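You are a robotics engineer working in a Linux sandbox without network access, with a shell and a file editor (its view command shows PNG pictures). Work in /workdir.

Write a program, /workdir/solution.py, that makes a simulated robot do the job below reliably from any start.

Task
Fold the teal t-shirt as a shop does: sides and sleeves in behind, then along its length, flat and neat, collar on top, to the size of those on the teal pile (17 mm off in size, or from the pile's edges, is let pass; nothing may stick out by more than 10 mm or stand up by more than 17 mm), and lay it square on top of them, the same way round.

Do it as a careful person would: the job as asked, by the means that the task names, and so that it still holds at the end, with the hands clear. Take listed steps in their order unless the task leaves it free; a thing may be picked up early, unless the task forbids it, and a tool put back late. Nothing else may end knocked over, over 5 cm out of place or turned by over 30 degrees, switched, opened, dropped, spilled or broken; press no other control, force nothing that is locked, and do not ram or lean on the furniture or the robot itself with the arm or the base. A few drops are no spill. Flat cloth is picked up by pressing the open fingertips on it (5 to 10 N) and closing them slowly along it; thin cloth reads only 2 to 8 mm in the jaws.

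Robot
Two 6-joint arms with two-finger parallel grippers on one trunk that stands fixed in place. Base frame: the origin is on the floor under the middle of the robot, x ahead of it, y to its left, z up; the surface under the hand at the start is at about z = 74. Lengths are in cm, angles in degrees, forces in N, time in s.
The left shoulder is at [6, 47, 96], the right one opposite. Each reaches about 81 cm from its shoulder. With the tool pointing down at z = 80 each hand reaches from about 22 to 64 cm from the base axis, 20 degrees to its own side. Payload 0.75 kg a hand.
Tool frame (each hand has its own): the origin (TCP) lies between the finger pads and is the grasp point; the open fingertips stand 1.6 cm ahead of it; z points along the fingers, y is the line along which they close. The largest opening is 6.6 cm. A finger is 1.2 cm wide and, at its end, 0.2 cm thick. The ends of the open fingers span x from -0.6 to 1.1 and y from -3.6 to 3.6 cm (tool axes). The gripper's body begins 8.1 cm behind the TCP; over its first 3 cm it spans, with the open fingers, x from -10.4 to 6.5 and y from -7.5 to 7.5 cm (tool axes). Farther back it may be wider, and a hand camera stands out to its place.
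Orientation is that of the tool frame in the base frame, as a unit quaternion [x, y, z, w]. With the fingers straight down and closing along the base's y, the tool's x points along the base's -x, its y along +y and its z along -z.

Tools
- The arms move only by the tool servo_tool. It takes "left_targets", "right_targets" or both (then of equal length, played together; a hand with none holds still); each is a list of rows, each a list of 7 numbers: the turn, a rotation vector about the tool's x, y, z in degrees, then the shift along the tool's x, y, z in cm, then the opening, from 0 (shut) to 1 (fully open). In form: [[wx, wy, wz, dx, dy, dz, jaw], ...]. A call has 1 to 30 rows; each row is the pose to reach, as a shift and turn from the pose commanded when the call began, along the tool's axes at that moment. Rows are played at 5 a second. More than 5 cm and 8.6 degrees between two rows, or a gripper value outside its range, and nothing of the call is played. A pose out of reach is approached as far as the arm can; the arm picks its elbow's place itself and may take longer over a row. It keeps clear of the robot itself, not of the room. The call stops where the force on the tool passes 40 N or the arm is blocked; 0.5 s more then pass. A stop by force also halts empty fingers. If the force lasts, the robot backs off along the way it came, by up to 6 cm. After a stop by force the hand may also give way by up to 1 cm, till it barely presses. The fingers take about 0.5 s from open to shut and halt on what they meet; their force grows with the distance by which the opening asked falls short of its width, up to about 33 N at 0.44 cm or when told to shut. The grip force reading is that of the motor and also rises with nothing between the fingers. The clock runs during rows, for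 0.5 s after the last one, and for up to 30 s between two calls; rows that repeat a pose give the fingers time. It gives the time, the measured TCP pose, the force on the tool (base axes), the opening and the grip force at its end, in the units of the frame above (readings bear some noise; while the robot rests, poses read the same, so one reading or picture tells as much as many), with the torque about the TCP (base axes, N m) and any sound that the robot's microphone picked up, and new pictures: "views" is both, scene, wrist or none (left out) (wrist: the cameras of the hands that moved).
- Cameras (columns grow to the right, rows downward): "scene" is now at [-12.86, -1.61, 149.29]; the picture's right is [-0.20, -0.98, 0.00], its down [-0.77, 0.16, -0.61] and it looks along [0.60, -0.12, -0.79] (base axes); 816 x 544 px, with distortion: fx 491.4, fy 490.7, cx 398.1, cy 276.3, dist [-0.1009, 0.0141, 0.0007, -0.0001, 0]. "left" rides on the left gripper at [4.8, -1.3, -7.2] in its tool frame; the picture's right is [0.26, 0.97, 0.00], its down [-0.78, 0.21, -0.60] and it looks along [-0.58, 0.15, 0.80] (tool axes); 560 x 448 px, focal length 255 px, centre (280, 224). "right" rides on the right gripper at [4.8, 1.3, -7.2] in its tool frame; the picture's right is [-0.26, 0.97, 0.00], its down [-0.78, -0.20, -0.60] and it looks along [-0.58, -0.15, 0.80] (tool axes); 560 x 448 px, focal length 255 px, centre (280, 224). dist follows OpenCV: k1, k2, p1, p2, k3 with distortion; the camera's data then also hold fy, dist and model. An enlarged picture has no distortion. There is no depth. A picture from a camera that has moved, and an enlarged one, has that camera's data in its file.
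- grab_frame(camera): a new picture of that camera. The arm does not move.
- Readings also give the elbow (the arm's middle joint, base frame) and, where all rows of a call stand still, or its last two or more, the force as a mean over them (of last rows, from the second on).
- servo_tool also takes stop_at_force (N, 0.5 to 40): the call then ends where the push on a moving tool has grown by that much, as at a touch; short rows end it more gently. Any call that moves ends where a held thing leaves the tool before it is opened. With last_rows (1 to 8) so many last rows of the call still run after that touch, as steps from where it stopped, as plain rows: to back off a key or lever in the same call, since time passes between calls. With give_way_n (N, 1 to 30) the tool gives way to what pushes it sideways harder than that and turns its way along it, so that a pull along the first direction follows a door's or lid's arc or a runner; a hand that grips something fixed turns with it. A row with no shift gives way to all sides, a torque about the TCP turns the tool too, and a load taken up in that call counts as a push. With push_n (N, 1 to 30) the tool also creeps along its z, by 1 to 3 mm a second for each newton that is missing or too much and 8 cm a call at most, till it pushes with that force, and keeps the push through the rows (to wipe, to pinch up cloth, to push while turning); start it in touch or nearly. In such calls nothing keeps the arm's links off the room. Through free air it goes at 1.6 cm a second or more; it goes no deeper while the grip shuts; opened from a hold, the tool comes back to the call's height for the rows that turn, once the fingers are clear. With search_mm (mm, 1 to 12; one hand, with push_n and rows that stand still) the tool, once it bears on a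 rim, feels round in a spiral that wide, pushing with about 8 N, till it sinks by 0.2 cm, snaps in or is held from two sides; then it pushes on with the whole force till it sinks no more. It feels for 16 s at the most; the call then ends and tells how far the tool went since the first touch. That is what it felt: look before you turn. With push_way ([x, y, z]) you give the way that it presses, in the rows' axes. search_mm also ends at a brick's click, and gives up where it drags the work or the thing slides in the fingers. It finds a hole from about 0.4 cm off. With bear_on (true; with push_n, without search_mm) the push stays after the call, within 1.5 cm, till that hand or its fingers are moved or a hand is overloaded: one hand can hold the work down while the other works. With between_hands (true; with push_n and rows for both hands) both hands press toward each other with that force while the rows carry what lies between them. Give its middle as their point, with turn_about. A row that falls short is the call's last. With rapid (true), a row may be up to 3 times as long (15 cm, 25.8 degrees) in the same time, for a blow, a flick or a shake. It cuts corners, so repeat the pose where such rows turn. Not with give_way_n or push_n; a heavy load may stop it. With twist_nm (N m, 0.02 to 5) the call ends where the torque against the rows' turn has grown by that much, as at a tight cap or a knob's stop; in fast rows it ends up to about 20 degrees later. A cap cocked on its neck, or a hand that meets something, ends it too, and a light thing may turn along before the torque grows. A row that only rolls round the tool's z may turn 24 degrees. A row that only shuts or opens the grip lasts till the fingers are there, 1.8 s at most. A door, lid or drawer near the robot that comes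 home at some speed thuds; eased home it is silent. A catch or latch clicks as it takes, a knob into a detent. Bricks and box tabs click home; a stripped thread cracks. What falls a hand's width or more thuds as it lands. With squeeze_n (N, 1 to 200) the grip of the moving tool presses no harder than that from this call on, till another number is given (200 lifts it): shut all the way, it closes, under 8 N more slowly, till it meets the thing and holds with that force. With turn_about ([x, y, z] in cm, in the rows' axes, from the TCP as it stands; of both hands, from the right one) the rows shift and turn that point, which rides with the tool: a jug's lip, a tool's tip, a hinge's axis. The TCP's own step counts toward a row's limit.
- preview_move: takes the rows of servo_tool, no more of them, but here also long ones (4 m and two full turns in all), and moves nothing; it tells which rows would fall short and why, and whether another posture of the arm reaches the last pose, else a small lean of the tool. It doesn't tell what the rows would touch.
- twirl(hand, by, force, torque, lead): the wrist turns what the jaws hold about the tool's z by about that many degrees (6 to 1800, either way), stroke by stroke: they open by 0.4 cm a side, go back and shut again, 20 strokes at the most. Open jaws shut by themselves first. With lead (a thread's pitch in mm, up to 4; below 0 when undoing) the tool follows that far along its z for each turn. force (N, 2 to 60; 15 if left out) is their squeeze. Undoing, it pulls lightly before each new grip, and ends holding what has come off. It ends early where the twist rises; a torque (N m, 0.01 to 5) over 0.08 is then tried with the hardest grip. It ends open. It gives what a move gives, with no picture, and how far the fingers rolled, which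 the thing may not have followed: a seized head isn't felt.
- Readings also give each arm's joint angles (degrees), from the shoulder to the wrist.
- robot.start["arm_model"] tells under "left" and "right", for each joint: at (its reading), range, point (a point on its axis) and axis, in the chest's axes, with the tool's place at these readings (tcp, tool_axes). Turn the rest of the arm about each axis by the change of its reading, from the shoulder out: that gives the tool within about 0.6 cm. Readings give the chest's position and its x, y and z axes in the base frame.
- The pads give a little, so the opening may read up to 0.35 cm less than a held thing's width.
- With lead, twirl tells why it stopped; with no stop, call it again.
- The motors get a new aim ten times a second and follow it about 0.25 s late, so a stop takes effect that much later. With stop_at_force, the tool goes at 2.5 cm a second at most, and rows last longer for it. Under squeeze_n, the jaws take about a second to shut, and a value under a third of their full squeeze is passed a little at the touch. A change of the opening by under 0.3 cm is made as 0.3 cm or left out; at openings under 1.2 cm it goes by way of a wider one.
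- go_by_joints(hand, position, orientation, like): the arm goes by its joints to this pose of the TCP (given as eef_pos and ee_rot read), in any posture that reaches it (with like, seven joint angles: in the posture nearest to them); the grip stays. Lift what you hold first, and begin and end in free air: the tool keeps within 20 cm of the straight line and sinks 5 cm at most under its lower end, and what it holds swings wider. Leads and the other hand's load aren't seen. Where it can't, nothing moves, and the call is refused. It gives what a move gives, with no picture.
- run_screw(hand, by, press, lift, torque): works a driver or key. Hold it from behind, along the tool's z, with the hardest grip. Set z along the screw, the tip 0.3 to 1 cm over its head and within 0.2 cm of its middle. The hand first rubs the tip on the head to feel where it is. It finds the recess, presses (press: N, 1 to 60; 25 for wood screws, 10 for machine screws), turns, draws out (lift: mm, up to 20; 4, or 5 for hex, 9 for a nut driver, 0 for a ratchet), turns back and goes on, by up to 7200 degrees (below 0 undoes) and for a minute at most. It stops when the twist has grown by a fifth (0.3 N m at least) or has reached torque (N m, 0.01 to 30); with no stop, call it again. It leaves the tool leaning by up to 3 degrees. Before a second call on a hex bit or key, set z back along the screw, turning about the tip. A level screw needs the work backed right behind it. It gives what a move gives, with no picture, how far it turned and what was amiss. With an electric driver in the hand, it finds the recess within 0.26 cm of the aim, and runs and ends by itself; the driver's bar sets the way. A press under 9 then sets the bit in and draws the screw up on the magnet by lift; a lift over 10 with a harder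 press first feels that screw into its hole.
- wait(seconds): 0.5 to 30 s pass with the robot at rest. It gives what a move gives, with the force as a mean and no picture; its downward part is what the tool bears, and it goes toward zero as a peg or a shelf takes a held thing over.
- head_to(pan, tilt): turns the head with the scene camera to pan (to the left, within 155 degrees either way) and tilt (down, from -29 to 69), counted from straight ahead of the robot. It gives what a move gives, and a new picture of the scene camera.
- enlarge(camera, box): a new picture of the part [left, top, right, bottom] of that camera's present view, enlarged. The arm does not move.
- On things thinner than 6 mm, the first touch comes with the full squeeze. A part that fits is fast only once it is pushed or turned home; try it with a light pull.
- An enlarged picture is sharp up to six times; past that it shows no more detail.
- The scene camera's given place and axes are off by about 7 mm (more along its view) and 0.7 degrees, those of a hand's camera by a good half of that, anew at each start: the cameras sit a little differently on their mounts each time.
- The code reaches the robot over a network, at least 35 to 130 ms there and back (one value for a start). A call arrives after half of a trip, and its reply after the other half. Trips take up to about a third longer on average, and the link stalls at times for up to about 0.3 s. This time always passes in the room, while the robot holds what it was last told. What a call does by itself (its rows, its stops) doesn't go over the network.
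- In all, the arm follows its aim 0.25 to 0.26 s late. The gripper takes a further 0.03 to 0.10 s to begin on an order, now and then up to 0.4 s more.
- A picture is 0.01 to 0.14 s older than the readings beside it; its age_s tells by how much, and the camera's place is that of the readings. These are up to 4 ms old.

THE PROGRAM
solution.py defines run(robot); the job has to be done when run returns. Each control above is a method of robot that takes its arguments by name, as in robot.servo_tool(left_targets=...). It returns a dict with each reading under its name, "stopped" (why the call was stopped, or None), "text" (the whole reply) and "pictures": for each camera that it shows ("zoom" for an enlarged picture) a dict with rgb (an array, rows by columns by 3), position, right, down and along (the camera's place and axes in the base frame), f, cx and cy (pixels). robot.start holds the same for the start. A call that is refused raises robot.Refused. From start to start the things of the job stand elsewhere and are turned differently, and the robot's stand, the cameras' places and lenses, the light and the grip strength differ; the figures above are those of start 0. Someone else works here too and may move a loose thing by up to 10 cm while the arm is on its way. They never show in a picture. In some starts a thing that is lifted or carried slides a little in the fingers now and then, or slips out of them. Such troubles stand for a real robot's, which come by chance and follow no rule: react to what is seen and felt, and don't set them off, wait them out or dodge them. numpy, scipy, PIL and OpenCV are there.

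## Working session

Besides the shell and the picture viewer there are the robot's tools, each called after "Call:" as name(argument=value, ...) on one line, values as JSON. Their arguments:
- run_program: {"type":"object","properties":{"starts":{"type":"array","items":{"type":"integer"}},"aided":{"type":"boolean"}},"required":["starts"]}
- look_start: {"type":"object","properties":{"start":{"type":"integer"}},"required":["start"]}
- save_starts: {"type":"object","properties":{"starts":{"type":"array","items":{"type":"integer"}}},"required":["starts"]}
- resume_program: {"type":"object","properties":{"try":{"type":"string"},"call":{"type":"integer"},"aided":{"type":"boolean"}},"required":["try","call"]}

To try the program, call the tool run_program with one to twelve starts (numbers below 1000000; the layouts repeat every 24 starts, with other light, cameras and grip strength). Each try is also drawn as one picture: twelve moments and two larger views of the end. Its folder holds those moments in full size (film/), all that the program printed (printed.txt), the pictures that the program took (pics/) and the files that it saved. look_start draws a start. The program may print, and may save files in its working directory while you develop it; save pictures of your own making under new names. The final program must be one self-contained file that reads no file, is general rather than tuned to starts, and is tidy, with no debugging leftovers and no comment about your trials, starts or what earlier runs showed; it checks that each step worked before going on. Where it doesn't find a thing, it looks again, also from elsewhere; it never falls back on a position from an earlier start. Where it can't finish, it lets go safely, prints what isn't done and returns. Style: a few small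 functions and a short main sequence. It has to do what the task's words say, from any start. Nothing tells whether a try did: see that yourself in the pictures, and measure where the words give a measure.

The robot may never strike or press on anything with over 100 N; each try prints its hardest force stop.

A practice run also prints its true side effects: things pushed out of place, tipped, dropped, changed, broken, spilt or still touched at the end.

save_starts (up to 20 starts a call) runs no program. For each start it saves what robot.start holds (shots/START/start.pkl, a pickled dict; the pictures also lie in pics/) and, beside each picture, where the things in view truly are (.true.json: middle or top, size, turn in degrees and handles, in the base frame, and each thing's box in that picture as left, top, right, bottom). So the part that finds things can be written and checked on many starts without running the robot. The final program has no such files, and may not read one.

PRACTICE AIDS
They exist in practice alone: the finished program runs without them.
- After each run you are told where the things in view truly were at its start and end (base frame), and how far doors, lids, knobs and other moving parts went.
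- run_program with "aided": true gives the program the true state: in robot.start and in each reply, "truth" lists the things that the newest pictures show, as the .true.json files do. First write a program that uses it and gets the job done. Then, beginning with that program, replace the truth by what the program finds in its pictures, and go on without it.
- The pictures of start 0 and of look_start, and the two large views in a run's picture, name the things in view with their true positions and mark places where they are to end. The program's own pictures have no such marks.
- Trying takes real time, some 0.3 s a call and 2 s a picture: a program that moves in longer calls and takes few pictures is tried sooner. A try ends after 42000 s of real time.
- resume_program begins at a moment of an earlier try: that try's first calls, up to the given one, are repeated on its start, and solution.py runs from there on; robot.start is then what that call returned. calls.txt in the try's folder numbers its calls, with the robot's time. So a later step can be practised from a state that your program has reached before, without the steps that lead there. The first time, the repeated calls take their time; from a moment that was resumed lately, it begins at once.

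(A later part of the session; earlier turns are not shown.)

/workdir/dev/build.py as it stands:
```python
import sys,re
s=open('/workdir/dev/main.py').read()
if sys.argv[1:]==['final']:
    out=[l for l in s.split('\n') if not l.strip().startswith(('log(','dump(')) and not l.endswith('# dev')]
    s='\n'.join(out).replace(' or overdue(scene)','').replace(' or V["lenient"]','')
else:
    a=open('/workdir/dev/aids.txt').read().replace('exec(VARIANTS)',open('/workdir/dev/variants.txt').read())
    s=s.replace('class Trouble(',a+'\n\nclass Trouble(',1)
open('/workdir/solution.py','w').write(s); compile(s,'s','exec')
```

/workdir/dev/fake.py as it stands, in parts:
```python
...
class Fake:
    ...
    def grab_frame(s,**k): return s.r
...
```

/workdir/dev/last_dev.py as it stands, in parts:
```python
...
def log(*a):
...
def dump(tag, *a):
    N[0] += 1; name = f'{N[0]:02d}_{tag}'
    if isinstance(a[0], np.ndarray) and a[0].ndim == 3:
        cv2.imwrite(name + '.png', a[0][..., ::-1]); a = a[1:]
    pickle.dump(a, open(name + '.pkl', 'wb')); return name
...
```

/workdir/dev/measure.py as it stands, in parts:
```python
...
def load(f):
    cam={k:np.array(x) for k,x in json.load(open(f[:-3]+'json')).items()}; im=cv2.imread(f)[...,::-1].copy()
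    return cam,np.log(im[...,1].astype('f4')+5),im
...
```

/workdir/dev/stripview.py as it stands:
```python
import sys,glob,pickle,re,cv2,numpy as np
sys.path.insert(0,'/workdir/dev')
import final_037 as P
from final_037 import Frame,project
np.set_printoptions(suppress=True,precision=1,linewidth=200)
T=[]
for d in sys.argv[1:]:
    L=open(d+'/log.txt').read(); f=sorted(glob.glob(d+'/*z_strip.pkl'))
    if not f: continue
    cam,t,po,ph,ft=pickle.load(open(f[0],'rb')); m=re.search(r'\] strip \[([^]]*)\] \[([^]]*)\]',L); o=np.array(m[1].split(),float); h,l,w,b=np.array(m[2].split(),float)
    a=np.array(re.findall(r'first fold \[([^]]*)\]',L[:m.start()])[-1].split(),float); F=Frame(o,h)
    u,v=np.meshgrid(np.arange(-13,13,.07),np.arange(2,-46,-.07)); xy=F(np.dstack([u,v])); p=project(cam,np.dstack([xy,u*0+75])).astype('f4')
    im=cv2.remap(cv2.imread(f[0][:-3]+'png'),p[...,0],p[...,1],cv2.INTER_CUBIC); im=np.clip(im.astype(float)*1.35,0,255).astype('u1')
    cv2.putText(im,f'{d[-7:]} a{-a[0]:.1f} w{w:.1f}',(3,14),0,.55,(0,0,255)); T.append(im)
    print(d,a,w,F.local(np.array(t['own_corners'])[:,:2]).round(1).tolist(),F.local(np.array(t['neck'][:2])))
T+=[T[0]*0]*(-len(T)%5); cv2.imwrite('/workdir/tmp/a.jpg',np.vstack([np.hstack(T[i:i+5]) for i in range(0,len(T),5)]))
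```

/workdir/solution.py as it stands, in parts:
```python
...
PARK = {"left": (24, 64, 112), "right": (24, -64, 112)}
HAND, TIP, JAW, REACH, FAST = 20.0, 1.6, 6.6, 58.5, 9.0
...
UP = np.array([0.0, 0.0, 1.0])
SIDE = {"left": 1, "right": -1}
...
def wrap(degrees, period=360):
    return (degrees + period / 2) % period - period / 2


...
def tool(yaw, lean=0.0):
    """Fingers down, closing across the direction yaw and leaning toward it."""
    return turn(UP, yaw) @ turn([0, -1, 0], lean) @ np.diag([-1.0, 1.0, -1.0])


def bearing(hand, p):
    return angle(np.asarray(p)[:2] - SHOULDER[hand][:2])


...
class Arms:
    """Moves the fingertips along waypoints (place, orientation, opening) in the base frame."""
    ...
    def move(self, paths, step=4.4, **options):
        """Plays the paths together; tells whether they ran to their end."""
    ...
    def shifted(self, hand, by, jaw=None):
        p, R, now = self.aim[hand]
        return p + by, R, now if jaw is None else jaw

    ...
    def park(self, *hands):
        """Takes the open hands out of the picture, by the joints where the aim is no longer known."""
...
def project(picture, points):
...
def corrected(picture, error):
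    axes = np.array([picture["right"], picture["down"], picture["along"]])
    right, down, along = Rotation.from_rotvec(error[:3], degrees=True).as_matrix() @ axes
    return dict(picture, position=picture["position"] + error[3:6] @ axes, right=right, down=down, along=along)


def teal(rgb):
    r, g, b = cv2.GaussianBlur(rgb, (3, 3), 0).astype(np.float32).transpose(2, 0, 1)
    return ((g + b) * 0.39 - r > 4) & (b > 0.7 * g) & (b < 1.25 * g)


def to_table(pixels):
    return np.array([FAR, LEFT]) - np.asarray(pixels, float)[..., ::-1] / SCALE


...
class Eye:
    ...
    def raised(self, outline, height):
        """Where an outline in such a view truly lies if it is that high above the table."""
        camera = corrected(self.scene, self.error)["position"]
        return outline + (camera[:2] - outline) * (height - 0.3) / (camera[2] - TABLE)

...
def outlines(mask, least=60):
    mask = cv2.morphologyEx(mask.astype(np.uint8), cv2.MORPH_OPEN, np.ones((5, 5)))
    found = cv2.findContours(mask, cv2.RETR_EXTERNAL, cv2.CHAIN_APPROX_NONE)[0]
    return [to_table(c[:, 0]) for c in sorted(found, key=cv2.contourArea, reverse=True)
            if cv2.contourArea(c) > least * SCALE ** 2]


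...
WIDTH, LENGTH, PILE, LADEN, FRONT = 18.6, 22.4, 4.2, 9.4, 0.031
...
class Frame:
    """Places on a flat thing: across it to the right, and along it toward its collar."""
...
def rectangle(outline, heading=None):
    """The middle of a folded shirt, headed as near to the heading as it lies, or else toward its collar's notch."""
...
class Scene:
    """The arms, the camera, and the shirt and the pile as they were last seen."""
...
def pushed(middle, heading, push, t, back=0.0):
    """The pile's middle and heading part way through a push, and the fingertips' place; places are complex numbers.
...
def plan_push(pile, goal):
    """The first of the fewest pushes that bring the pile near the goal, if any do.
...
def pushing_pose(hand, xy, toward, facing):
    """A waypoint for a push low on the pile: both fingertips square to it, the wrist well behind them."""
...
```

```bash
cd /workdir; cat dev/t_sleeve.txt | sed -n 18,90p; for n in 038 039 040 041 042 043 044 045; do echo "== $n"; diff <(sed -n '/^def restore/,$p' runs/${n}_start140/solution.py) /dev/null | sed -n '18,40p' | cut -c3-170 | grep -v '^$' | head -0; grep -vE "pile\?" runs/${n}_start140/log.txt | sed 's/ T\[[^]]*\]//g; s/| r \[.*//' | grep -E "^\[|o0\." | cut -c1-150 | head -24; done; head -30 runs/049_start152/calls.txt | tr '\n' ';'
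```

```text
    view = next(scene.eye.views())
    found = sorted(pieces(teal(view))[:2], key=lambda o: -o[:, 1].mean())
    scene.shirt, scene.pile_outline = found
    scene.pile = rectangle(scene.eye.raised(scene.pile_outline, PILE / 2))
    scene.home = Frame((45, -30), 0)
    return scene


def run(robot):
    log('variant', V)
    scene = restore(robot, '140')
    outline = scene.look()
    shirt = FlatShirt(scene.view, outline)
    try:
        heading = fold_second_side(scene, shirt)
        strip = Strip(scene.look(0.6), heading)
        close_up(scene, strip.frame(0, -21), "strip", 1.35)
    except Trouble as t:
        log('TROUBLE', t)
== 038
[3052|0] variant {'real': 99999, 'tilt': 0, 'spot': (22.2, -11.5), 'peek': 1}
[3114|312] cal [ 0.51  0.19 -1.53  0.99  0.19  0.47  0.06 -0.03 -0.04 -0.09  0.16  0.13] [0.16 0.08 0.04 0.07 0.09 0.24 0.06 0.13 0.12]
[3117|312] look 02_run area 1176 top_z 76.8
[3118|312] flat [41.3  39.31] [90.17 91.77 98.16  1.    1.    0.97] [-0.19 -0.39] face 0.013 umin -10.7 True True
[3118|312] first fold [ -9.83 -10.74] [10.6 10.6 10.5 10.5 10.5 10.5 10.5 10.4 10.1  9.9  9.7]
[3197|322] MISS ['left']
  t=328.7 | l [61.6 28.2 -0.5] e[ 0.7 -0.3  1. ] lean24 F[11 -1  9] o0.26 g33
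  t=330.0 | l [61.7 28.2  3. ] e[-0.4 -0.1 -2. ] lean24 F[ 9 -2 -4] o0.26 g33
[3308|330] 09_z_held true pile [41.6, -22.4, 77.1] -88.0 seen [ 41.89 -22.44] -87.7542474269867
  t=333.9 | l [36.6 29.2  1.6] e[ 0.5 -0.1  0.7] lean16 F[ 1 -1  3] o0.26 g33 
  t=335.0 | l [36.1 29.4  0.9] e[ 0.5 -0.2  0.6] lean16 F[ 2 -1  3] o0.26 g33 
[3433|341] look 11_run area 763 top_z 77.0
[3433|341] strip [39.61 39.6 ] [88.4  43.75 17.86  0.33] True [7.8 8.6 8.8 9.  9.  9.2 9.2 9.1 9.  9.  8.9 8.8 8.8 8.6] [8.8 8.9 8.9 9.  9.  8.9 8.8 8
[3434|341] 12_z_strip top_z 77.0
== 039
[2|0] variant {'real': 99999, 'tilt': 0, 'spot': (21.0, -11.6), 'peek': 1}
[8|0] look 01_run area 1179 top_z 76.8
[8|0] flat [41.44 39.32] [89.99 91.54 97.94  1.    1.    0.97] [-0.2  -0.38] face 0.015 umin -10.7 True True
[8|0] first fold [ -9.96 -10.74] [10.6 10.6 10.5 10.5 10.5 10.5 10.5 10.6 10.2 10.   9.8]
[84|291] 05_z_held true pile [41.6, -22.4, 77.1] -88.0 seen [ 42.16 -22.52] -90.0
  t=294.3 | l [37.2 29.6  1.6] e[ 0.5 -0.2  0.8] lean16 F[ 2 -1  2] o0.22 g33 
  t=295.1 | l [36.7 29.8  0.8] e[ 0.6 -0.3  0.8] lean16 F[ 2 -2  2] o0.22 g33 
[193|301] look 07_run area 737 top_z 77.7
[193|301] strip [38.38 39.86] [89.77 44.05 17.18  0.28] True [7.3 8.2 8.5 8.6 8.7 8.8 8.9 8.9 8.7 8.6 8.5 8.5 8.4 8.4] [8.4 8.4 8.5 8.6 8.5 8.9 8.8 8.
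[195|301] 08_z_strip top_z 77.7
== 040
[1|0] variant {'real': 99999, 'tilt': -3, 'spot': (22.2, -11.5), 'peek': 1}
[7|0] look 01_run area 1179 top_z 76.8
[8|0] flat [41.44 39.32] [89.99 91.54 97.94  1.    1.    0.97] [-0.2  -0.38] face 0.015 umin -10.7 True True
[8|0] first fold [ -9.96 -10.74] [10.6 10.6 10.5 10.5 10.5 10.5 10.5 10.6 10.2 10.   9.8]
[72|290] MISS ['left']
  t=297.0 | l [61.3 28.1 -1. ] e[ 1.2 -0.1  1.2] lean16 F[15 -2  8] o0.00 g26
  t=298.2 | l [61.7 28.2  3. ] e[-0.8  0.1 -2.4] lean16 F[ 3  0 -3] o0.00 g25
[155|298] MISS ['left']
  t=305.1 | l [60.4 27.6 -1.3] e[ 1.2 -0.2  1.5] lean14 F[15 -3  8] o0.00 g26
  t=306.4 | l [60.9 27.6  3. ] e[-1.   0.2 -2.3] lean14 F[-2  0 -3] o0.00 g26
[243|306] MISS ['left']
[257|308] TROUBLE the fingers miss the cloth
== 041
[1|0] variant {'real': 99999, 'tilt': -2, 'spot': (21.0, -11.6), 'peek': 1}
[8|0] look 01_run area 1179 top_z 76.8
[8|0] flat [41.44 39.32] [89.99 91.54 97.94  1.    1.    0.97] [-0.2  -0.38] face 0.015 umin -10.7 True True
[8|0] first fold [ -9.96 -10.74] [10.6 10.6 10.5 10.5 10.5 10.5 10.5 10.6 10.2 10.   9.8]
[95|291] 05_z_held true pile [41.6, -22.4, 77.1] -88.0 seen [ 42.16 -22.52] -90.0
  t=294.8 | l [37.2 29.6  1.6] e[ 0.4 -0.2  0.7] lean16 F[ 2 -1  2] o0.22 g33 
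  t=295.7 | l [36.7 29.8  0.9] e[ 0.6 -0.3  0.8] lean16 F[ 2 -2  2] o0.22 g33 
[206|301] look 07_run area 756 top_z 77.2
[206|301] strip [39.58 39.67] [88.73 43.97 17.63  0.29] True [7.6 8.4 8.8 8.8 8.8 9.  9.1 9.  8.9 8.8 8.7 8.8 8.7 8.6] [8.8 8.8 8.8 8.8 8.7 8.8 8.7 8.
[208|301] 08_z_strip top_z 77.2
== 042
[1|0] variant {'real': 99999, 'tilt': -2, 'spot': (19.8, -11.8), 'peek': 1}
[7|0] look 01_run area 1179 top_z 76.8
[7|0] flat [41.44 39.32] [89.99 91.54 97.94  1.    1.    0.97] [-0.2  -0.38] face 0.015 umin -10.7 True True
[7|0] first fold [ -9.96 -10.74] [10.6 10.6 10.5 10.5 10.5 10.5 10.5 10.6 10.2 10.   9.8]
[70|290] 05_z_held true pile [41.6, -22.4, 77.1] -88.0 seen [ 42.16 -22.52] -90.0
  t=293.9 | l [38.3 29.1  1.6] e[ 0.5 -0.3  0.8] lean17 F[ 2 -1  2] o0.35 g33 
  t=294.7 | l [37.8 29.4  0.8] e[ 0.5 -0.4  0.7] lean17 F[ 2 -2  2] o0.35 g33 
[165|300] look 07_run area 764 top_z 77.1
[165|300] strip [38.34 39.77] [90.72 43.78 17.88  0.35] True [7.9 8.6 8.9 9.  9.1 9.2 9.3 9.2 9.1 8.9 8.8 8.7 8.7 8.6] [9.  8.9 9.  9.  8.9 8.9 9.  8.
[166|300] 08_z_strip top_z 77.1
== 043
[1|0] variant {'real': 99999, 'tilt': 0, 'spot': (22.0, -12.7), 'peek': 1}
[7|0] look 01_run area 1179 top_z 76.8
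[8|0] flat [41.44 39.32] [89.99 91.54 97.94  1.    1.    0.97] [-0.2  -0.38] face 0.015 umin -10.7 True True
[8|0] first fold [ -9.96 -10.74] [10.6 10.6 10.5 10.5 10.5 10.5 10.5 10.6 10.2 10.   9.8]
[79|291] MISS ['left']
  t=297.9 | l [61.3 26.9 -0.8] e[1.4 0.6 1.1] lean22 F[16  0  8] o0.00 g26
  t=299.2 | l [61.6 27.1  3. ] e[-0.6  0.1 -2.1] lean22 F[ 6 -2 -4] o0.00 g26
[189|299] MISS ['left']
  t=306.7 | l [60.5 26.5 -1.2] e[1.4 0.3 1.5] lean22 F[16  0  9] o0.00 g26
  t=307.8 | l [60.8 26.5  3. ] e[-0.7  0.1 -2.2] lean22 F[ 4 -1 -2] o0.00 g26
[286|308] MISS ['left']
[304|310] TROUBLE the fingers miss the cloth
== 044
[1|0] variant {'real': 99999, 'tilt': 0, 'spot': (21.4, -12.7), 'peek': 1}
[8|0] look 01_run area 1179 top_z 76.8
[8|0] flat [41.44 39.32] [89.99 91.54 97.94  1.    1.    0.97] [-0.2  -0.38] face 0.015 umin -10.7 True True
[8|0] first fold [ -9.96 -10.74] [10.6 10.6 10.5 10.5 10.5 10.5 10.5 10.6 10.2 10.   9.8]
[65|291] MISS ['left']
  t=298.3 | l [60.6 26.9 -1.4] e[ 1.3 -0.3  1.9] lean22 F[11 -2 12] o0.00 g26
  t=299.5 | l [61. 27.  3.] e[-0.8  0.1 -2.2] lean22 F[-1  0 -4] o0.00 g26
[158|300] MISS ['left']
  t=306.5 | l [59.8 26.3 -1.1] e[ 1.1 -0.3  1.6] lean22 F[12 -1 12] o0.00 g23
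  t=307.6 | l [60.2 26.4  3. ] e[-0.7  0.  -2.2] lean22 F[ 3 -1 -4] o0.00 g23
[249|308] MISS ['left']
[264|309] TROUBLE the fingers miss the cloth
== 045
[1|0] variant {'real': 99999, 'tilt': 0, 'spot': (21.2, -13.7), 'peek': 1}
[8|0] look 01_run area 1179 top_z 76.8
[8|0] flat [41.44 39.32] [89.99 91.54 97.94  1.    1.    0.97] [-0.2  -0.38] face 0.015 umin -10.7 True True
[8|0] first fold [ -9.96 -10.74] [10.6 10.6 10.5 10.5 10.5 10.5 10.5 10.6 10.2 10.   9.8]
[98|292] 05_z_held true pile [41.6, -22.4, 77.1] -88.0 seen [ 42.16 -22.52] -90.0
  t=295.7 | l [36.5 27.6  1.6] e[ 0.6 -0.3  0.9] lean16 F[1 0 1] o0.19 g33 
  t=296.5 | l [35.9 27.9  0.7] e[ 0.7 -0.3  0.8] lean16 F[ 1 -2  2] o0.19 g33 
[226|302] look 07_run area 744 top_z 77.6
[226|302] strip [38.57 39.66] [89.83 43.74 17.43  0.27] True [7.4 8.2 8.6 8.7 8.8 9.  9.  9.  8.9 8.7 8.6 8.6 8.6 8.5] [8.7 8.6 8.6 8.6 8.5 8.7 8.8 8.
[228|302] 08_z_strip top_z 77.6
1 2.2 s servo_tool;2 3.5 s head_to;3 6.3 s servo_tool;4 6.3 s enlarge;5 9.4 s servo_tool;6 9.5 s enlarge;7 12.4 s servo_tool;8 12.5 s enlarge;9 15.0 s servo_tool;10 15.1 s enlarge;11 17.6 s servo_tool;12 17.6 s enlarge;13 20.1 s servo_tool;14 24.5 s servo_tool;15 24.5 s enlarge;16 27.0 s servo_tool;17 27.0 s enlarge;18 29.5 s servo_tool;19 29.6 s enlarge;20 32.2 s servo_tool;21 32.3 s enlarge;22 34.4 s servo_tool;23 34.5 s enlarge;24 34.8 s enlarge;25 38.1 s servo_tool;26 39.2 s servo_tool;27 40.2 s servo_tool;28 42.4 s servo_tool;29 43.4 s servo_tool;30 47.9 s servo_tool;
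```

```bash
cd /workdir && for s in 146 150; do echo; echo $s; awk '{t=$2; if($4=="enlarge"){print "  ["$1" t="t"]"} else printf "%.1f ", t-p; p=t}' runs/049_start$s/calls.txt > tmp/c$s.txt; done; python3 - <<'E'
import re
for s,ts in ((146,None),(150,None)):
    L=open(f'/workdir/tmp/c{s}.txt').read().split('\n')
    print(s)
    for l in L:
        if len(l.split())>11: print('  ',l[:170])
E
```

```text
146

150
146
   2.9 1.2 1.0 1.9 1.0 1.6 1.2 1.1 1.0 5.6 1.5 3.9 4.0 2.0 2.4   [40 t=66.9]
   3.0 1.2 0.9 0.8 1.4 1.4 1.4 1.4 1.3 1.6 1.4 1.5 1.5 1.2 2.0   [57 t=89.2]
   2.7 1.1 1.0 0.8 1.4 1.4 1.4 1.4 1.2 2.0   [68 t=103.6]
   2.4 1.2 0.9 1.2 1.0 1.8 1.1 1.2 1.0 5.5 1.0 4.4 4.2   [104 t=173.7]
   3.7 1.2 1.0 1.7 1.0 3.7 2.8 4.0 2.0 1.6   [115 t=196.5]
   3.6 1.1 1.0 0.8 1.1 1.0 4.6 4.0 2.0 2.3   [129 t=223.6]
   3.7 1.2 0.9 5.6 1.0 3.4 3.1 4.2 2.1 1.8   [148 t=271.1]
   2.7 1.1 1.0 0.8 5.6 0.9 3.8 4.0 2.0 2.5   [162 t=300.8]
   3.5 1.1 1.0 1.7 1.0 3.4 2.9 4.0 2.0 1.5   [223 t=429.5]
   3.0 1.2 1.0 0.7 1.5 1.0 3.7 4.0 2.0 2.4   [237 t=455.4]
   3.9 1.2 1.0 1.0 0.9 3.4 2.9 4.0 2.0 1.7   [256 t=498.2]
   2.6 1.2 0.9 5.6 1.0 3.6 3.1 4.3 2.0 3.4   [267 t=526.2]
   3.8 1.2 1.0 1.4 1.1 3.0 1.3 0.9 1.6 1.0 3.2 4.0 2.4 1.0 1.9 3.2   [284 t=558.3]
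   3.8 1.4 1.1 0.8 1.4 0.9 2.0 2.7 2.9 1.2 1.0 2.1 1.0 3.4 3.1 4.2 2.0 3.2   [303 t=596.6]
   3.6 1.2 0.9 1.7 1.0 3.0 1.1 1.0 1.8 0.9 3.3 4.0 3.0 0.7 6.6 3.2   [320 t=633.7]
   3.8 1.2 1.0 0.8 5.5 1.5 3.4 3.0 4.5 2.0 3.2   [332 t=663.7]
   3.7 1.1 1.0 0.8 1.4 0.9 3.0 1.2 1.0 1.7 1.0 3.3 4.0 2.6 0.7 2.2 3.0   [350 t=696.4]
   4.0 1.1 1.0 5.6 1.8 3.4 3.2 4.2 2.0 3.2   [361 t=726.0]
   3.6 1.2 1.0 1.4 0.9 3.2 1.2 1.0 5.5 1.5 3.2 4.0 2.6 0.8 2.0 3.0   [378 t=762.2]
   3.9 1.2 0.9 0.8 1.8 1.0 5.1 4.0 2.2 2.4   [421 t=845.8]
   3.6 1.2 1.2 5.5 1.0 3.7 2.9 4.2 2.0 1.6   [440 t=889.5]
   3.3 1.2 0.9 0.8 1.5 1.0 4.0 3.9 2.0 2.4   [454 t=915.9]
   3.4 1.2 1.1 1.8 0.9 3.4 2.9 4.0 1.9 1.6   [494 t=1003.7]
   2.6 1.2 0.9 1.8 1.0 3.6 3.2 4.2 2.0 3.0   [505 t=1027.3]
   3.5 1.4 1.0 1.3 1.0 3.2 1.2 0.9 5.6 1.0 3.6 4.2 2.0 0.7 2.0 3.3   [522 t=1063.3]
   3.8 1.2 1.1 1.8 1.0 3.4 3.4 4.2 2.0 3.0   [533 t=1088.3]
   3.7 1.1 1.0 1.4 0.9 3.2 1.2 1.0 5.5 1.0 3.2 4.0 2.8 0.8 2.9 3.0   [550 t=1125.1]
   3.7 1.1 1.0 5.6 1.2 3.4 3.2 4.2 2.4 3.4   [561 t=1154.3]
   3.5 1.2 1.1 1.4 0.9 3.2 1.2 1.0 1.7 1.0 3.2 4.0 3.0 0.8 2.1 3.0   [578 t=1186.7]
   3.7 1.2 1.0 0.7 2.2 1.0 3.4 3.3 4.2 2.1 3.3   [590 t=1212.8]
   2.4 1.3 1.0 0.8 1.4 1.3 1.4 1.4 1.4 1.3 1.6 1.4 1.5 1.1 2.6   [607 t=1235.3]
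150
   2.9 1.1 1.0 0.7 1.4 1.4 1.3 1.4 1.5 1.3 1.4 1.4 1.3 1.4 1.1 2.0   [52 t=80.9]
   2.6 1.2 0.9 0.8 1.4 1.4 1.3 1.4 1.1 2.1   [63 t=95.2]
   3.5 1.1 1.0 1.9 1.0 3.3 3.1 4.0 2.0 1.5   [83 t=134.6]
   2.6 1.2 0.9 5.6 0.9 3.8 2.9 4.2 2.0 3.4   [94 t=162.2]
   3.6 1.2 0.9 1.9 0.9 3.2 1.2 0.9 1.8 0.9 3.3 3.9 2.0 0.8 2.4 3.1   [111 t=194.2]
   3.8 1.2 1.1 1.8 0.9 3.4 3.1 4.2 2.0 3.1   [122 t=218.9]
   3.8 1.1 1.1 0.8 1.4 1.1 3.2 1.1 1.0 1.7 1.0 3.2 4.2 2.3 0.8 2.1 3.1   [140 t=252.0]
   3.8 1.3 0.9 1.1 1.0 3.4 2.9 4.2 2.2 3.1   [151 t=276.0]
   3.5 1.2 0.9 1.4 1.0 3.0 1.2 0.9 5.6 1.4 3.2 4.2 2.3 0.8 2.3 3.1   [168 t=312.1]
   4.0 1.2 0.9 1.6 1.0 3.3 3.0 4.3 2.4 3.2   [179 t=337.0]
   3.7 1.2 0.9 1.9 0.9 2.2 1.1 1.0 1.7 1.0 3.2 3.9 2.0 0.7 2.6 2.9   [196 t=368.2]
   2.7 1.1 1.0 0.7 1.8 0.9 4.1 4.0 2.0 2.3   [218 t=409.0]
   2.6 1.1 0.9 1.0 1.0 1.3 1.3 1.1 1.0 2.3 0.9 4.8 4.2   [316 t=600.4]
   3.7 1.1 1.0 0.7 1.8 0.9 5.0 4.0 2.0 2.4   [435 t=842.5]
   2.5 1.1 1.0 1.1 1.0 1.6 1.1 1.2 0.9 5.5 1.2 4.4 4.1   [449 t=869.3]
   3.5 1.2 0.9 1.5 0.9 3.4 2.9 4.0 2.0 1.6   [481 t=936.8]
   3.7 1.2 1.0 1.5 1.0 3.3 2.9 3.9 2.0 1.6   [513 t=1000.1]
   2.9 1.1 1.0 1.9 1.0 3.5 3.3 4.2 2.0 3.3   [524 t=1024.4]
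   3.7 1.2 1.0 1.7 1.0 3.4 3.2 4.3 1.9 3.2   [535 t=1049.1]
   3.7 1.2 0.9 1.9 0.9 3.2 1.1 1.0 1.7 1.0 3.4 3.9 2.4 0.8 2.0 3.1   [552 t=1081.3]
   3.9 1.2 1.0 0.7 1.4 1.0 2.0 2.6 3.0 1.1 1.0 1.7 1.0 3.3 3.0 4.2 2.2 2.9   [571 t=1118.6]
   3.7 1.1 1.0 1.4 1.1 3.0 1.1 1.0 5.5 1.0 3.2 4.1 2.6 0.7 2.9 3.1   [588 t=1155.2]
   3.8 1.1 1.0 1.9 1.0 3.4 3.1 4.4 2.0 3.1   [599 t=1180.1]
   3.7 1.2 0.9 1.4 0.9 3.2 1.1 1.0 1.7 1.0 3.1 4.1 2.4 0.7 2.5 3.1   [616 t=1212.2]
   4.0 1.2 0.9 2.0 0.9 3.5 3.2 4.2 2.0 3.1   [627 t=1237.3]
   2.3 1.2 0.9 0.7 1.4 1.4 1.3 1.4 1.4 1.3 1.4 1.3 1.4 1.3 1.4 1.2 2.5   [645 t=1261.2]
```

```bash
cd /workdir && cat > dev/t_probe.txt <<'E'


def run(robot):
    arms = Arms(robot)
    for h in SIDE:
        arms.aim[h] = np.array(PARK[h], float), tool(bearing(h, PARK[h])), 1
    path = [pushing_pose("left", np.array(xy), -92, 0) for xy in ((33.5, 9.0), (33.5, 7.0))]
    p, R, jaw = path[0]
    log('OLD')
    arms.move({"left": [(p + 18 * UP, R, jaw), (p + 10 * UP, R, jaw)]}, step=FAST)
    log('ok', arms.move({"left": path}, step=3), arms.reply['stopped'])
    arms.move({"left": [arms.shifted("left", 0)]}); arms.park("left")
    log('STEPS')
    arms.move({"left": [(p + 18 * UP, R, jaw), (p + 10 * UP, R, jaw)]}, step=FAST)
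    for z in (3, 2, 1.5, 1, 0.5, 0):
        if not arms.move({"left": [(p + z * UP, R, jaw)] * 2}, step=3): break
    arms.park("left")
    for lift in (0, 0.6):
        log('GENTLE', lift)
        arms.move({"left": [(p + 18 * UP, R, jaw), (p + 10 * UP, R, jaw)]}, step=FAST)
        log('ok', arms.move({"left": [(p + (lift + z) * UP, R, jaw) for z in (4, 2, 1, 0.4, 0)] + [(path[1][0] + lift * UP, *path[1][1:])]}, step=3))
        arms.park("left")
E
python3 dev/build.py; cat dev/t_probe.txt >> solution.py; python3 dev/flats.py runs/037_start1{32,33,34,35,36,37,38,39,40,41,42,43} runs/049_start{145,147,148,151,152,153,154,155} | grep -v UP | cut -c1-150; grep -h "z_strip top_z" runs/03[45]*/log.txt | awk '{printf $NF" "}'; python3 dev/stripview.py runs/03{8,9}_start140 runs/04{1,2,5}_start140 >/dev/null
```

```text
132/161 down face 0.012 sh 1.00 0.97 0.97 skew   0.7 sleeve    3 corner [0.96 0.12] area 1116 umin -9.0 tip 2.78 spread 1 neat 1
133/093 down face 0.031 sh 0.90 0.55 0.50 skew -35.1 sleeve  -21 corner [1.4  9.83] area 901 umin -6.7 tip 5.99 spread 0 neat 0
133/126 down face 0.009 sh 0.95 1.00 1.00 skew   3.6 sleeve   -3 corner [-0.02  0.41] area 1115 umin -10.3 tip 2.50 spread 1 neat 1
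134/122 down face 0.007 sh 1.00 1.00 1.00 skew   2.9 sleeve   -1 corner [1.4 0.4] area 1131 umin -9.4 tip 2.78 spread 1 neat 1
135/135 down face 0.008 sh 1.00 1.00 1.00 skew   4.0 sleeve   -0 corner [0.51 1.58] area 1083 umin -9.2 tip 2.70 spread 1 neat 1
136/140 down face 0.010 sh 0.95 1.00 1.00 skew   6.6 sleeve    3 corner [1.16 1.16] area 1081 umin -8.6 tip 2.09 spread 1 neat 0
137/276 down face 0.012 sh 0.98 0.97 0.90 skew  -5.2 sleeve   -3 corner [-3.57 -0.26] area 1265 umin -20.1 tip 3.28 spread 1 neat 0
137/306 down face 0.014 sh 1.00 1.00 0.88 skew  -1.9 sleeve    4 corner [-0.44 -0.63] area 1126 umin -9.3 tip 1.62 spread 1 neat 1
137/331 down face 0.011 sh 1.00 0.97 0.65 skew  -2.1 sleeve    1 corner [-0.42 -0.32] area 1100 umin -9.3 tip 2.45 spread 1 neat 0
137/385 down face 0.023 sh 0.90 1.00 0.97 skew   3.8 sleeve   -2 corner [1.44 1.35] area 1265 umin -13.3 tip 3.22 spread 1 neat 0
137/415 down face 0.011 sh 0.95 1.00 1.00 skew  -0.7 sleeve   -0 corner [-0.13  0.42] area 1079 umin -10.1 tip 2.78 spread 1 neat 1
137/451 down face 0.019 sh 0.86 1.00 0.50 skew   1.0 sleeve   -5 corner [-0.85  0.82] area 991 umin -9.8 tip 3.52 spread 1 neat 0
137/512 down face 0.011 sh 0.98 0.97 1.00 skew   6.2 sleeve   -2 corner [ 2.7  -0.02] area 1198 umin -9.5 tip 2.82 spread 1 neat 1
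137/541 down face 0.010 sh 0.95 1.00 0.95 skew   3.3 sleeve   -4 corner [1.41 0.04] area 1092 umin -8.3 tip 2.24 spread 1 neat 1
138/125 down face 0.012 sh 1.00 0.95 0.97 skew  -0.6 sleeve    1 corner [ 0.17 -0.24] area 1114 umin -9.2 tip 2.36 spread 1 neat 1
139/124 down face 0.009 sh 0.98 1.00 1.00 skew   5.1 sleeve    0 corner [1.52 0.87] area 1093 umin -8.2 tip 2.41 spread 1 neat 1
140/183 down face 0.010 sh 0.98 1.00 0.97 skew   1.5 sleeve    8 corner [ 0.27 -0.71] area 1200 umin -10.8 tip 2.14 spread 1 neat 1
140/208 down face 0.014 sh 0.98 0.88 0.50 skew   2.9 sleeve   -2 corner [-0.29 -0.36] area 1169 umin -11.5 tip 2.26 spread 1 neat 0
140/401 down face 0.014 sh 0.69 1.00 1.00 skew -14.3 sleeve   17 corner [-1.78  7.16] area 952 umin -13.9 tip 2.39 spread 0 neat 0
140/404 down face 0.015 sh 0.69 0.97 1.00 skew -14.7 sleeve   17 corner [-2.01  7.18] area 1048 umin -18.2 tip 2.42 spread 0 neat 0
140/634 down face 0.018 sh 0.74 0.95 0.97 skew -10.9 sleeve   13 corner [1.38 7.08] area 1052 umin -16.1 tip 2.79 spread 0 neat 0
140/637 down face 0.013 sh 0.76 0.95 0.97 skew -10.5 sleeve   13 corner [1.45 7.12] area 1143 umin -16.1 tip 2.77 spread 0 neat 0
141/171 down face 0.007 sh 1.00 0.97 0.97 skew   6.3 sleeve   -1 corner [1.24 0.43] area 1148 umin -9.1 tip 2.57 spread 1 neat 1
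141/214 down face 0.030 sh 0.64 0.97 0.90 skew -12.5 sleeve   12 corner [-7.47 -4.62] area 901 umin -12.4 tip 2.25 spread 0 neat 0
142/131 down face 0.001 sh 0.88 1.00 1.00 skew   5.2 sleeve   -7 corner [1.79 0.98] area 1105 umin -9.0 tip 2.59 spread 1 neat 1
143/186 down face 0.010 sh 0.98 1.00 0.90 skew   2.0 sleeve   -3 corner [0.75 0.13] area 1116 umin -9.1 tip 2.46 spread 1 neat 1
143/229 down face 0.022 sh 0.64 0.82 0.88 skew -10.2 sleeve   18 corner [-6.09 -5.27] area 901 umin -11.9 tip 1.54 spread 0 neat 0
145/129 down face 0.009 sh 1.00 1.00 1.00 skew   6.2 sleeve   -2 corner [1.28 1.12] area 1112 umin -9.2 tip 2.70 spread 1 neat 1
145/163 down face 0.008 sh 0.95 1.00 1.00 skew   3.8 sleeve   -2 corner [1.58 1.93] area 1038 umin -8.8 tip 2.83 spread 1 neat 0
147/163 down face 0.012 sh 0.98 0.95 0.97 skew   6.0 sleeve   -4 corner [2.13 0.02] area 1156 umin -9.5 tip 2.42 spread 1 neat 1
147/197 down face 0.012 sh 0.95 1.00 1.00 skew   4.5 sleeve   -7 corner [ 0.23 -0.04] area 1128 umin -10.6 tip 2.59 spread 1 neat 1
148/126 down face 0.015 sh 1.00 1.00 1.00 skew   9.2 sleeve   -1 corner [1.64 2.14] area 1084 umin -8.9 tip 2.32 spread 1 neat 0
148/159 down face 0.005 sh 1.00 1.00 0.97 skew   1.9 sleeve   -2 corner [-0.25  1.65] area 1050 umin -9.8 tip 2.33 spread 1 neat 0
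151/137 down face 0.006 sh 0.98 0.97 1.00 skew   1.8 sleeve   -3 corner [0.34 0.32] area 1119 umin -9.5 tip 2.72 spread 1 neat 1
152/123 down face 0.015 sh 0.93 1.00 1.00 skew   0.8 sleeve   -2 corner [-0.59  1.01] area 1102 umin -10.4 tip 2.47 spread 1 neat 1
153/144 down face 0.008 sh 0.98 0.97 0.95 skew   5.9 sleeve    1 corner [1.96 2.74] area 999 umin -7.8 tip 2.54 spread 1 neat 0
154/138 down face 0.008 sh 1.00 1.00 1.00 skew   2.5 sleeve    3 corner [1.24 0.39] area 1106 umin -8.6 tip 2.89 spread 1 neat 1
155/178 down face 0.010 sh 0.98 0.97 0.97 skew   5.4 sleeve   -2 corner [1.07 0.53] area 1141 umin -9.9 tip 3.05 spread 1 neat 1
77.0 78.8 77.0 77.7 76.8 77.2 77.2 77.2 77.1 77.1 76.8 77.5 77.0 77.6 77.0 
```

View /workdir/tmp/a.jpg

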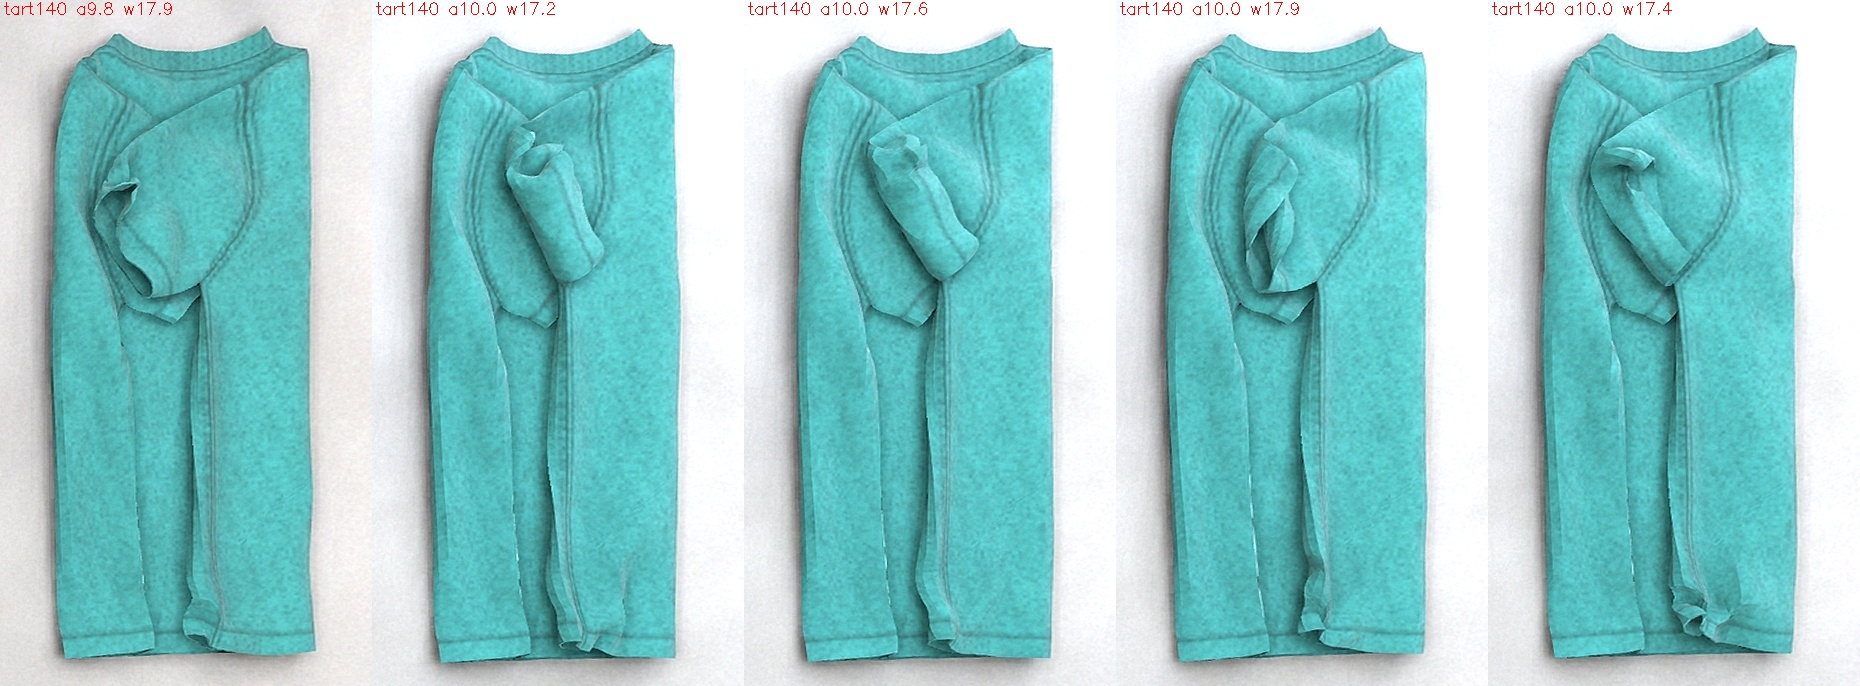

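Call:
resume_program(try="049_start152", call=22)

```text
start 152: the program ran to its end; ended at 70 s after 18 calls; force stops 0; side effects: none; picture: runs/050_start152/film.png
truly, at the start (base frame, cm): teal t-shirt middle [45.9, -3.7, 76.2], its own corners (two of the hem, then the upper outer ends) [[40.4, -4.2, 74.3], [46.5, -3.3, 74.2], [46.9, -10.7, 74.1], [45.7, 8.6, 74.1]], the middle of its top edge [51.4, -2.0, 74.2], 22% lying open; folded teal t-shirt middle [40.5, -30.1, 77.1], turned -108.0 degrees; folded teal t-shirt middle [41.4, -29.9, 75.0], turned -110.0 degrees
truly, at the end (base frame, cm): teal t-shirt middle [45.9, -3.7, 76.2], its own corners (two of the hem, then the upper outer ends) [[40.4, -4.2, 74.3], [46.5, -3.3, 74.2], [46.9, -10.7, 74.1], [45.7, 8.6, 74.1]], the middle of its top edge [51.4, -2.0, 74.2], 22% lying open; brown carton right bottom flap middle [27.7, 85.0, 74.5], turned to -0.0 degrees (shut 90.0, open 0.0); brown carton back bottom flap middle [27.3, 88.0, 75.1], turned to 0.0 degrees (shut 90.0, open 0.0)
truly, parts that move: brown carton right wall turns from 90 (shut) to 0 (open) degrees: 2 at the start, 2 to 2 on the way, 2 at the end; brown carton back bottom flap turns from 90 (shut) to 0 (open) degrees: 0 at the start, 0 to 0 on the way, 0 at the end; brown carton right bottom flap turns from 90 (shut) to 0 (open) degrees: -0 at the start, -0 to -0 on the way, -0 at the end
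```

```bash
cd /workdir && cp dev/final_049.py solution.py; cut -c1-260 runs/050_start152/log.txt
```

```text
[51|0] OLD
  t=37.2 | l [33.5  9.  10.4] e[ 0.4 -0.1  1. ] lean18 F[ 1 -1  2] T[ 0.07  0.03 -0.05] o5.59 g0
  t=38.7 | l [33.5  7.   0.4] e[ 0.1 -0.   0.5] lean18 F[-2  3  2] T[-0.06 -0.11  0.05] o5.59 g0
[58|39] ok True None
  t=39.5 | l [33.5  7.   0.4] e[ 0.1 -0.1  0.5] lean18 F[-3  4  2] T[-0.1  -0.07  0.03] o5.59 g0
  t=42.5 | l [24. 64. 38.] e[-0.  -0.2 -0.6] lean0 F[-2 -2 -3] T[ 0.07 -0.12 -0.02] o6.60 g0
[63|42] STEPS
  t=45.2 | l [33.5  9.  10.4] e[ 0.1 -0.   1.1] lean18 F[1 0 2] T[ 0.07  0.09 -0.01] o5.59 g0
  t=46.6 | l [33.5  9.   3.4] e[ 0.2 -0.3  0.9] lean18 F[1 0 2] T[ 0.1   0.13 -0.05] o5.59 g0
  t=47.6 | l [33.5  9.   2.4] e[ 0.2 -0.3  0.8] lean18 F[0 0 2] T[ 0.12  0.12 -0.04] o5.59 g0
  t=48.6 | l [33.5  9.   1.9] e[ 0.2 -0.3  0.8] lean18 F[1 0 2] T[ 0.11  0.12 -0.08] o5.59 g0
  t=49.5 | l [33.5  9.   1.4] e[ 0.1 -0.2  0.7] lean18 F[0 0 2] T[ 0.08  0.12 -0.04] o5.59 g0
  t=50.5 | l [33.5  9.   0.9] e[ 0.1 -0.3  0.8] lean18 F[-1  0  2] T[ 0.1   0.11 -0.03] o5.59 g0
  t=51.5 | l [33.5  9.   0.4] e[ 0.1 -0.2  0.6] lean18 F[-1  1  2] T[ 0.08  0.09 -0.08] o5.59 g0
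  t=54.5 | l [24. 64. 38.] e[-0.1 -0.2 -0.6] lean0 F[-2 -2 -4] T[ 0.08 -0.12 -0.01] o6.60 g0
[82|54] GENTLE 0
  t=57.3 | l [33.5  9.  10.4] e[ 0.1 -0.2  1.1] lean18 F[ 2 -1  1] T[ 0.01  0.04 -0.01] o5.59 g0
  t=59.5 | l [33.5  7.   0.4] e[ 0.  -0.1  0.6] lean18 F[-4  3  1] T[-0.1  -0.12  0.07] o5.59 g0
[90|60] ok True
  t=62.4 | l [24. 64. 38.] e[-0.1 -0.3 -0.5] lean0 F[-2 -2 -3] T[ 0.03 -0.07  0.01] o6.60 g0
[94|62] GENTLE 0.6
  t=65.2 | l [33.5  9.  10.4] e[0.1 0.1 1. ] lean18 F[1 0 1] T[ 0.07  0.05 -0.03] o5.59 g0
  t=67.2 | l [33.5  7.   1. ] e[ 0.  -0.1  0.5] lean18 F[-3  4  1] T[-0.09 -0.11  0.04] o5.59 g0
[101|67] ok True
  t=70.2 | l [24. 64. 38.] e[-0.  -0.2 -0.6] lean0 F[-2 -2 -3] T[ 0.04 -0.13 -0.01] o6.60 g0
```

```bash
cd /workdir && cat > dev/t_probe.txt <<'E'


def run(robot):
    import json, glob
    arms = Arms(robot)
    for h in SIDE:
        arms.aim[h] = np.array(PARK[h], float), tool(bearing(h, PARK[h])), 1
    scene = Scene(robot, arms); eye = scene.eye
    xy = to_table(np.stack(np.meshgrid(np.arange(1360), np.arange(740)), -1)); pushes = []
    for n in (214, 221, 228, 292):
        f = f'/workdir/runs/049_start152/pics/{n}_zoom.png'
        cam = corrected({k: np.array(x) for k, x in json.load(open(f[:-3] + 'json')).items()}, eye.error)
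        p = project(cam, np.dstack([xy, xy[..., 0] * 0 + 74.3])).astype('f4')
        v = cv2.remap(cv2.imread(f), p[..., 0], p[..., 1], cv2.INTER_LINEAR)[..., ::-1].copy()
        pile = rectangle(eye.raised(outlines(teal(v), 360)[0], LADEN / 2), -89); push = plan_push(pile, scene.home)
        log('PLAN', n, pile.origin, pile.heading, push); pushes.append((pile, push))
    for pile, push in pushes[:1] + [(Frame((38.3, -9.4), -92), np.array([-1, 0, 22, 2.2]))]:
        hand = "left" if push[0] > 0 else "right"
        stages = [pushed(complex(*pile.origin), pile.heading, push, t, back)
                  for t, back in ((0, 3.5), (0, 1.5), *((t, 0) for t in np.linspace(0, 1, 6)), (1, 2.5))]
        tips = [(np.array([tip.real, tip.imag]), heading + push[1]) for _, heading, tip in stages]
        facing = 180 * (abs(wrap(tips[5][1] - bearing(hand, tips[5][0]))) > 90)
        path = [pushing_pose(hand, xy, toward, facing) for xy, toward in tips]
        p, R, jaw = path[0]; log('TRY', hand, p, R[:, 2], R[:, 0])
        arms.move({hand: [(p + 18 * UP, R, jaw), (p + 10 * UP, R, jaw)]}, step=FAST)
        log('ok', arms.move({hand: path[:2]}, step=3), arms.reply['stopped'])
        dump('probe', robot.grab_frame(camera='scene')['pictures']['scene']['rgb'])
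        arms.park(hand)
E
python3 dev/build.py; cat dev/t_probe.txt >> solution.py; sed -n 170,196p runs/049_start152/calls.txt | tr '\n' ';'
```

```text
170 290.4 s servo_tool;171 291.4 s servo_tool;172 292.2 s servo_tool;173 293.1 s servo_tool;174 294.5 s servo_tool;175 295.7 s servo_tool;176 296.7 s servo_tool;177 297.4 s servo_tool;178 298.4 s servo_tool;179 301.2 s servo_tool;180 301.3 s enlarge;181 301.8 s enlarge;182 305.1 s servo_tool;183 306.9 s servo_tool;184 307.6 s servo_tool;185 310.6 s servo_tool;186 311.4 s go_by_joints;187 311.5 s enlarge;188 314.8 s servo_tool;189 316.9 s servo_tool;190 317.7 s servo_tool;191 320.8 s servo_tool;192 321.6 s go_by_joints;193 321.7 s enlarge;194 325.0 s servo_tool;195 326.9 s servo_tool;196 327.7 s servo_tool;
```

Call:
resume_program(try="049_start152", call=1)

```text
start 152: the program ran to its end; ended at 52 s after 30 calls; force stops 0; side effects: none; picture: runs/051_start152/film.png
truly, at the start (base frame, cm): teal t-shirt middle [45.9, -3.7, 76.2], its own corners (two of the hem, then the upper outer ends) [[40.4, -4.2, 74.3], [46.5, -3.3, 74.2], [46.9, -10.7, 74.1], [45.7, 8.6, 74.1]], the middle of its top edge [51.4, -2.0, 74.2], 22% lying open; folded teal t-shirt middle [40.5, -30.1, 77.1], turned -108.0 degrees; folded teal t-shirt middle [41.4, -29.9, 75.0], turned -110.0 degrees
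truly, at the end (base frame, cm): teal t-shirt middle [45.9, -3.8, 76.2], its own corners (two of the hem, then the upper outer ends) [[40.2, -4.2, 74.3], [46.5, -3.3, 74.2], [46.9, -10.7, 74.1], [45.1, 8.3, 74.2]], the middle of its top edge [51.4, -2.0, 74.2], 22% lying open; brown carton right bottom flap middle [27.7, 85.0, 74.5], turned to -0.0 degrees (shut 90.0, open 0.0)
truly, parts that move: brown carton right bottom flap turns from 90 (shut) to 0 (open) degrees: -0 at the start, -0 to -0 on the way, -0 at the end; brown carton right wall turns from 90 (shut) to 0 (open) degrees: 2 at the start, 2 to 2 on the way, 2 at the end; brown carton back bottom flap turns from 90 (shut) to 0 (open) degrees: 0 at the start, 0 to 0 on the way, 0 at the end
```

```bash
cd /workdir && cp dev/final_049.py solution.py; sed -n '/cal/,$p' runs/051_start152/log.txt | cut -c1-330
```

```text
[70|34] cal [-0.44 -0.34  0.36  0.2   0.84 -1.62 -0.04  0.14 -0.02  0.26 -0.1  -0.  ] [0.04 0.06 0.01 0.04 0.03 0.13 0.06 0.11 0.05]
[72|34] home [ 40.53 -29.67] -18.43492889404297 [-0.44 -0.34  0.36  0.2   0.84 -1.62 -0.04  0.14 -0.02  0.26 -0.1  -0.  ]
[73|34] PLAN 214 [39.28 -9.37] -92.1529541015625 [ 1.   0.  12.   1.1]
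[74|34] PLAN 221 [39.28 -9.37] -92.1529541015625 [ 1.   0.  12.   1.1]
[74|34] PLAN 228 [39.28 -9.37] -92.1529541015625 [ 1.   0.  10.   1.1]
[75|34] PLAN 292 [39.28 -9.38] -92.13690185546875 [ 1.   0.  10.   1.1]
[75|34] TRY left [37.46  5.01 74.29] [-0.01 -0.31 -0.95] [ 0.04  0.95 -0.31]
  t=39.6 | l [37.5  5.  10.3] e[0.5 0.  1. ] lean18 F[ 0 -1  1] T[ 0.06  0.08 -0.02] o5.59 g0
  t=41.1 | l [37.4  3.   0.3] e[0.2 0.  0.6] lean18 F[-2  5  3] T[-0.06 -0.12  0.02] o5.59 g0
[91|41] ok True None
  t=44.2 | l [24. 64. 38.] e[ 0.1 -0.1 -0.5] lean0 F[-2 -2 -3] T[ 0.03 -0.12 -0.02] o6.60 g0
[111|44] TRY right [34.07  5.06 75.25] [ 0.38 -0.12 -0.92] [-0.08 -0.99  0.1 ]
  t=47.3 | r [34.1  5.1 11.3] e[ 0.1 -0.3  0.2] lean24 F[-4 -9 -1] T[-0.14  0.   -0.03] o5.59 g0
  t=48.9 | r [34.   3.1  1.1] e[0.3 0.3 0.4] lean21 F[1 1 1] T[ 0.1  -0.06  0.06] o5.59 g0
[118|49] ok True None
  t=52.0 | r [ 24. -64.  38.] e[-0.1  0.4 -0.4] lean0 F[-2  3 -3] T[-0.07 -0.08 -0.01] o6.60 g0
```

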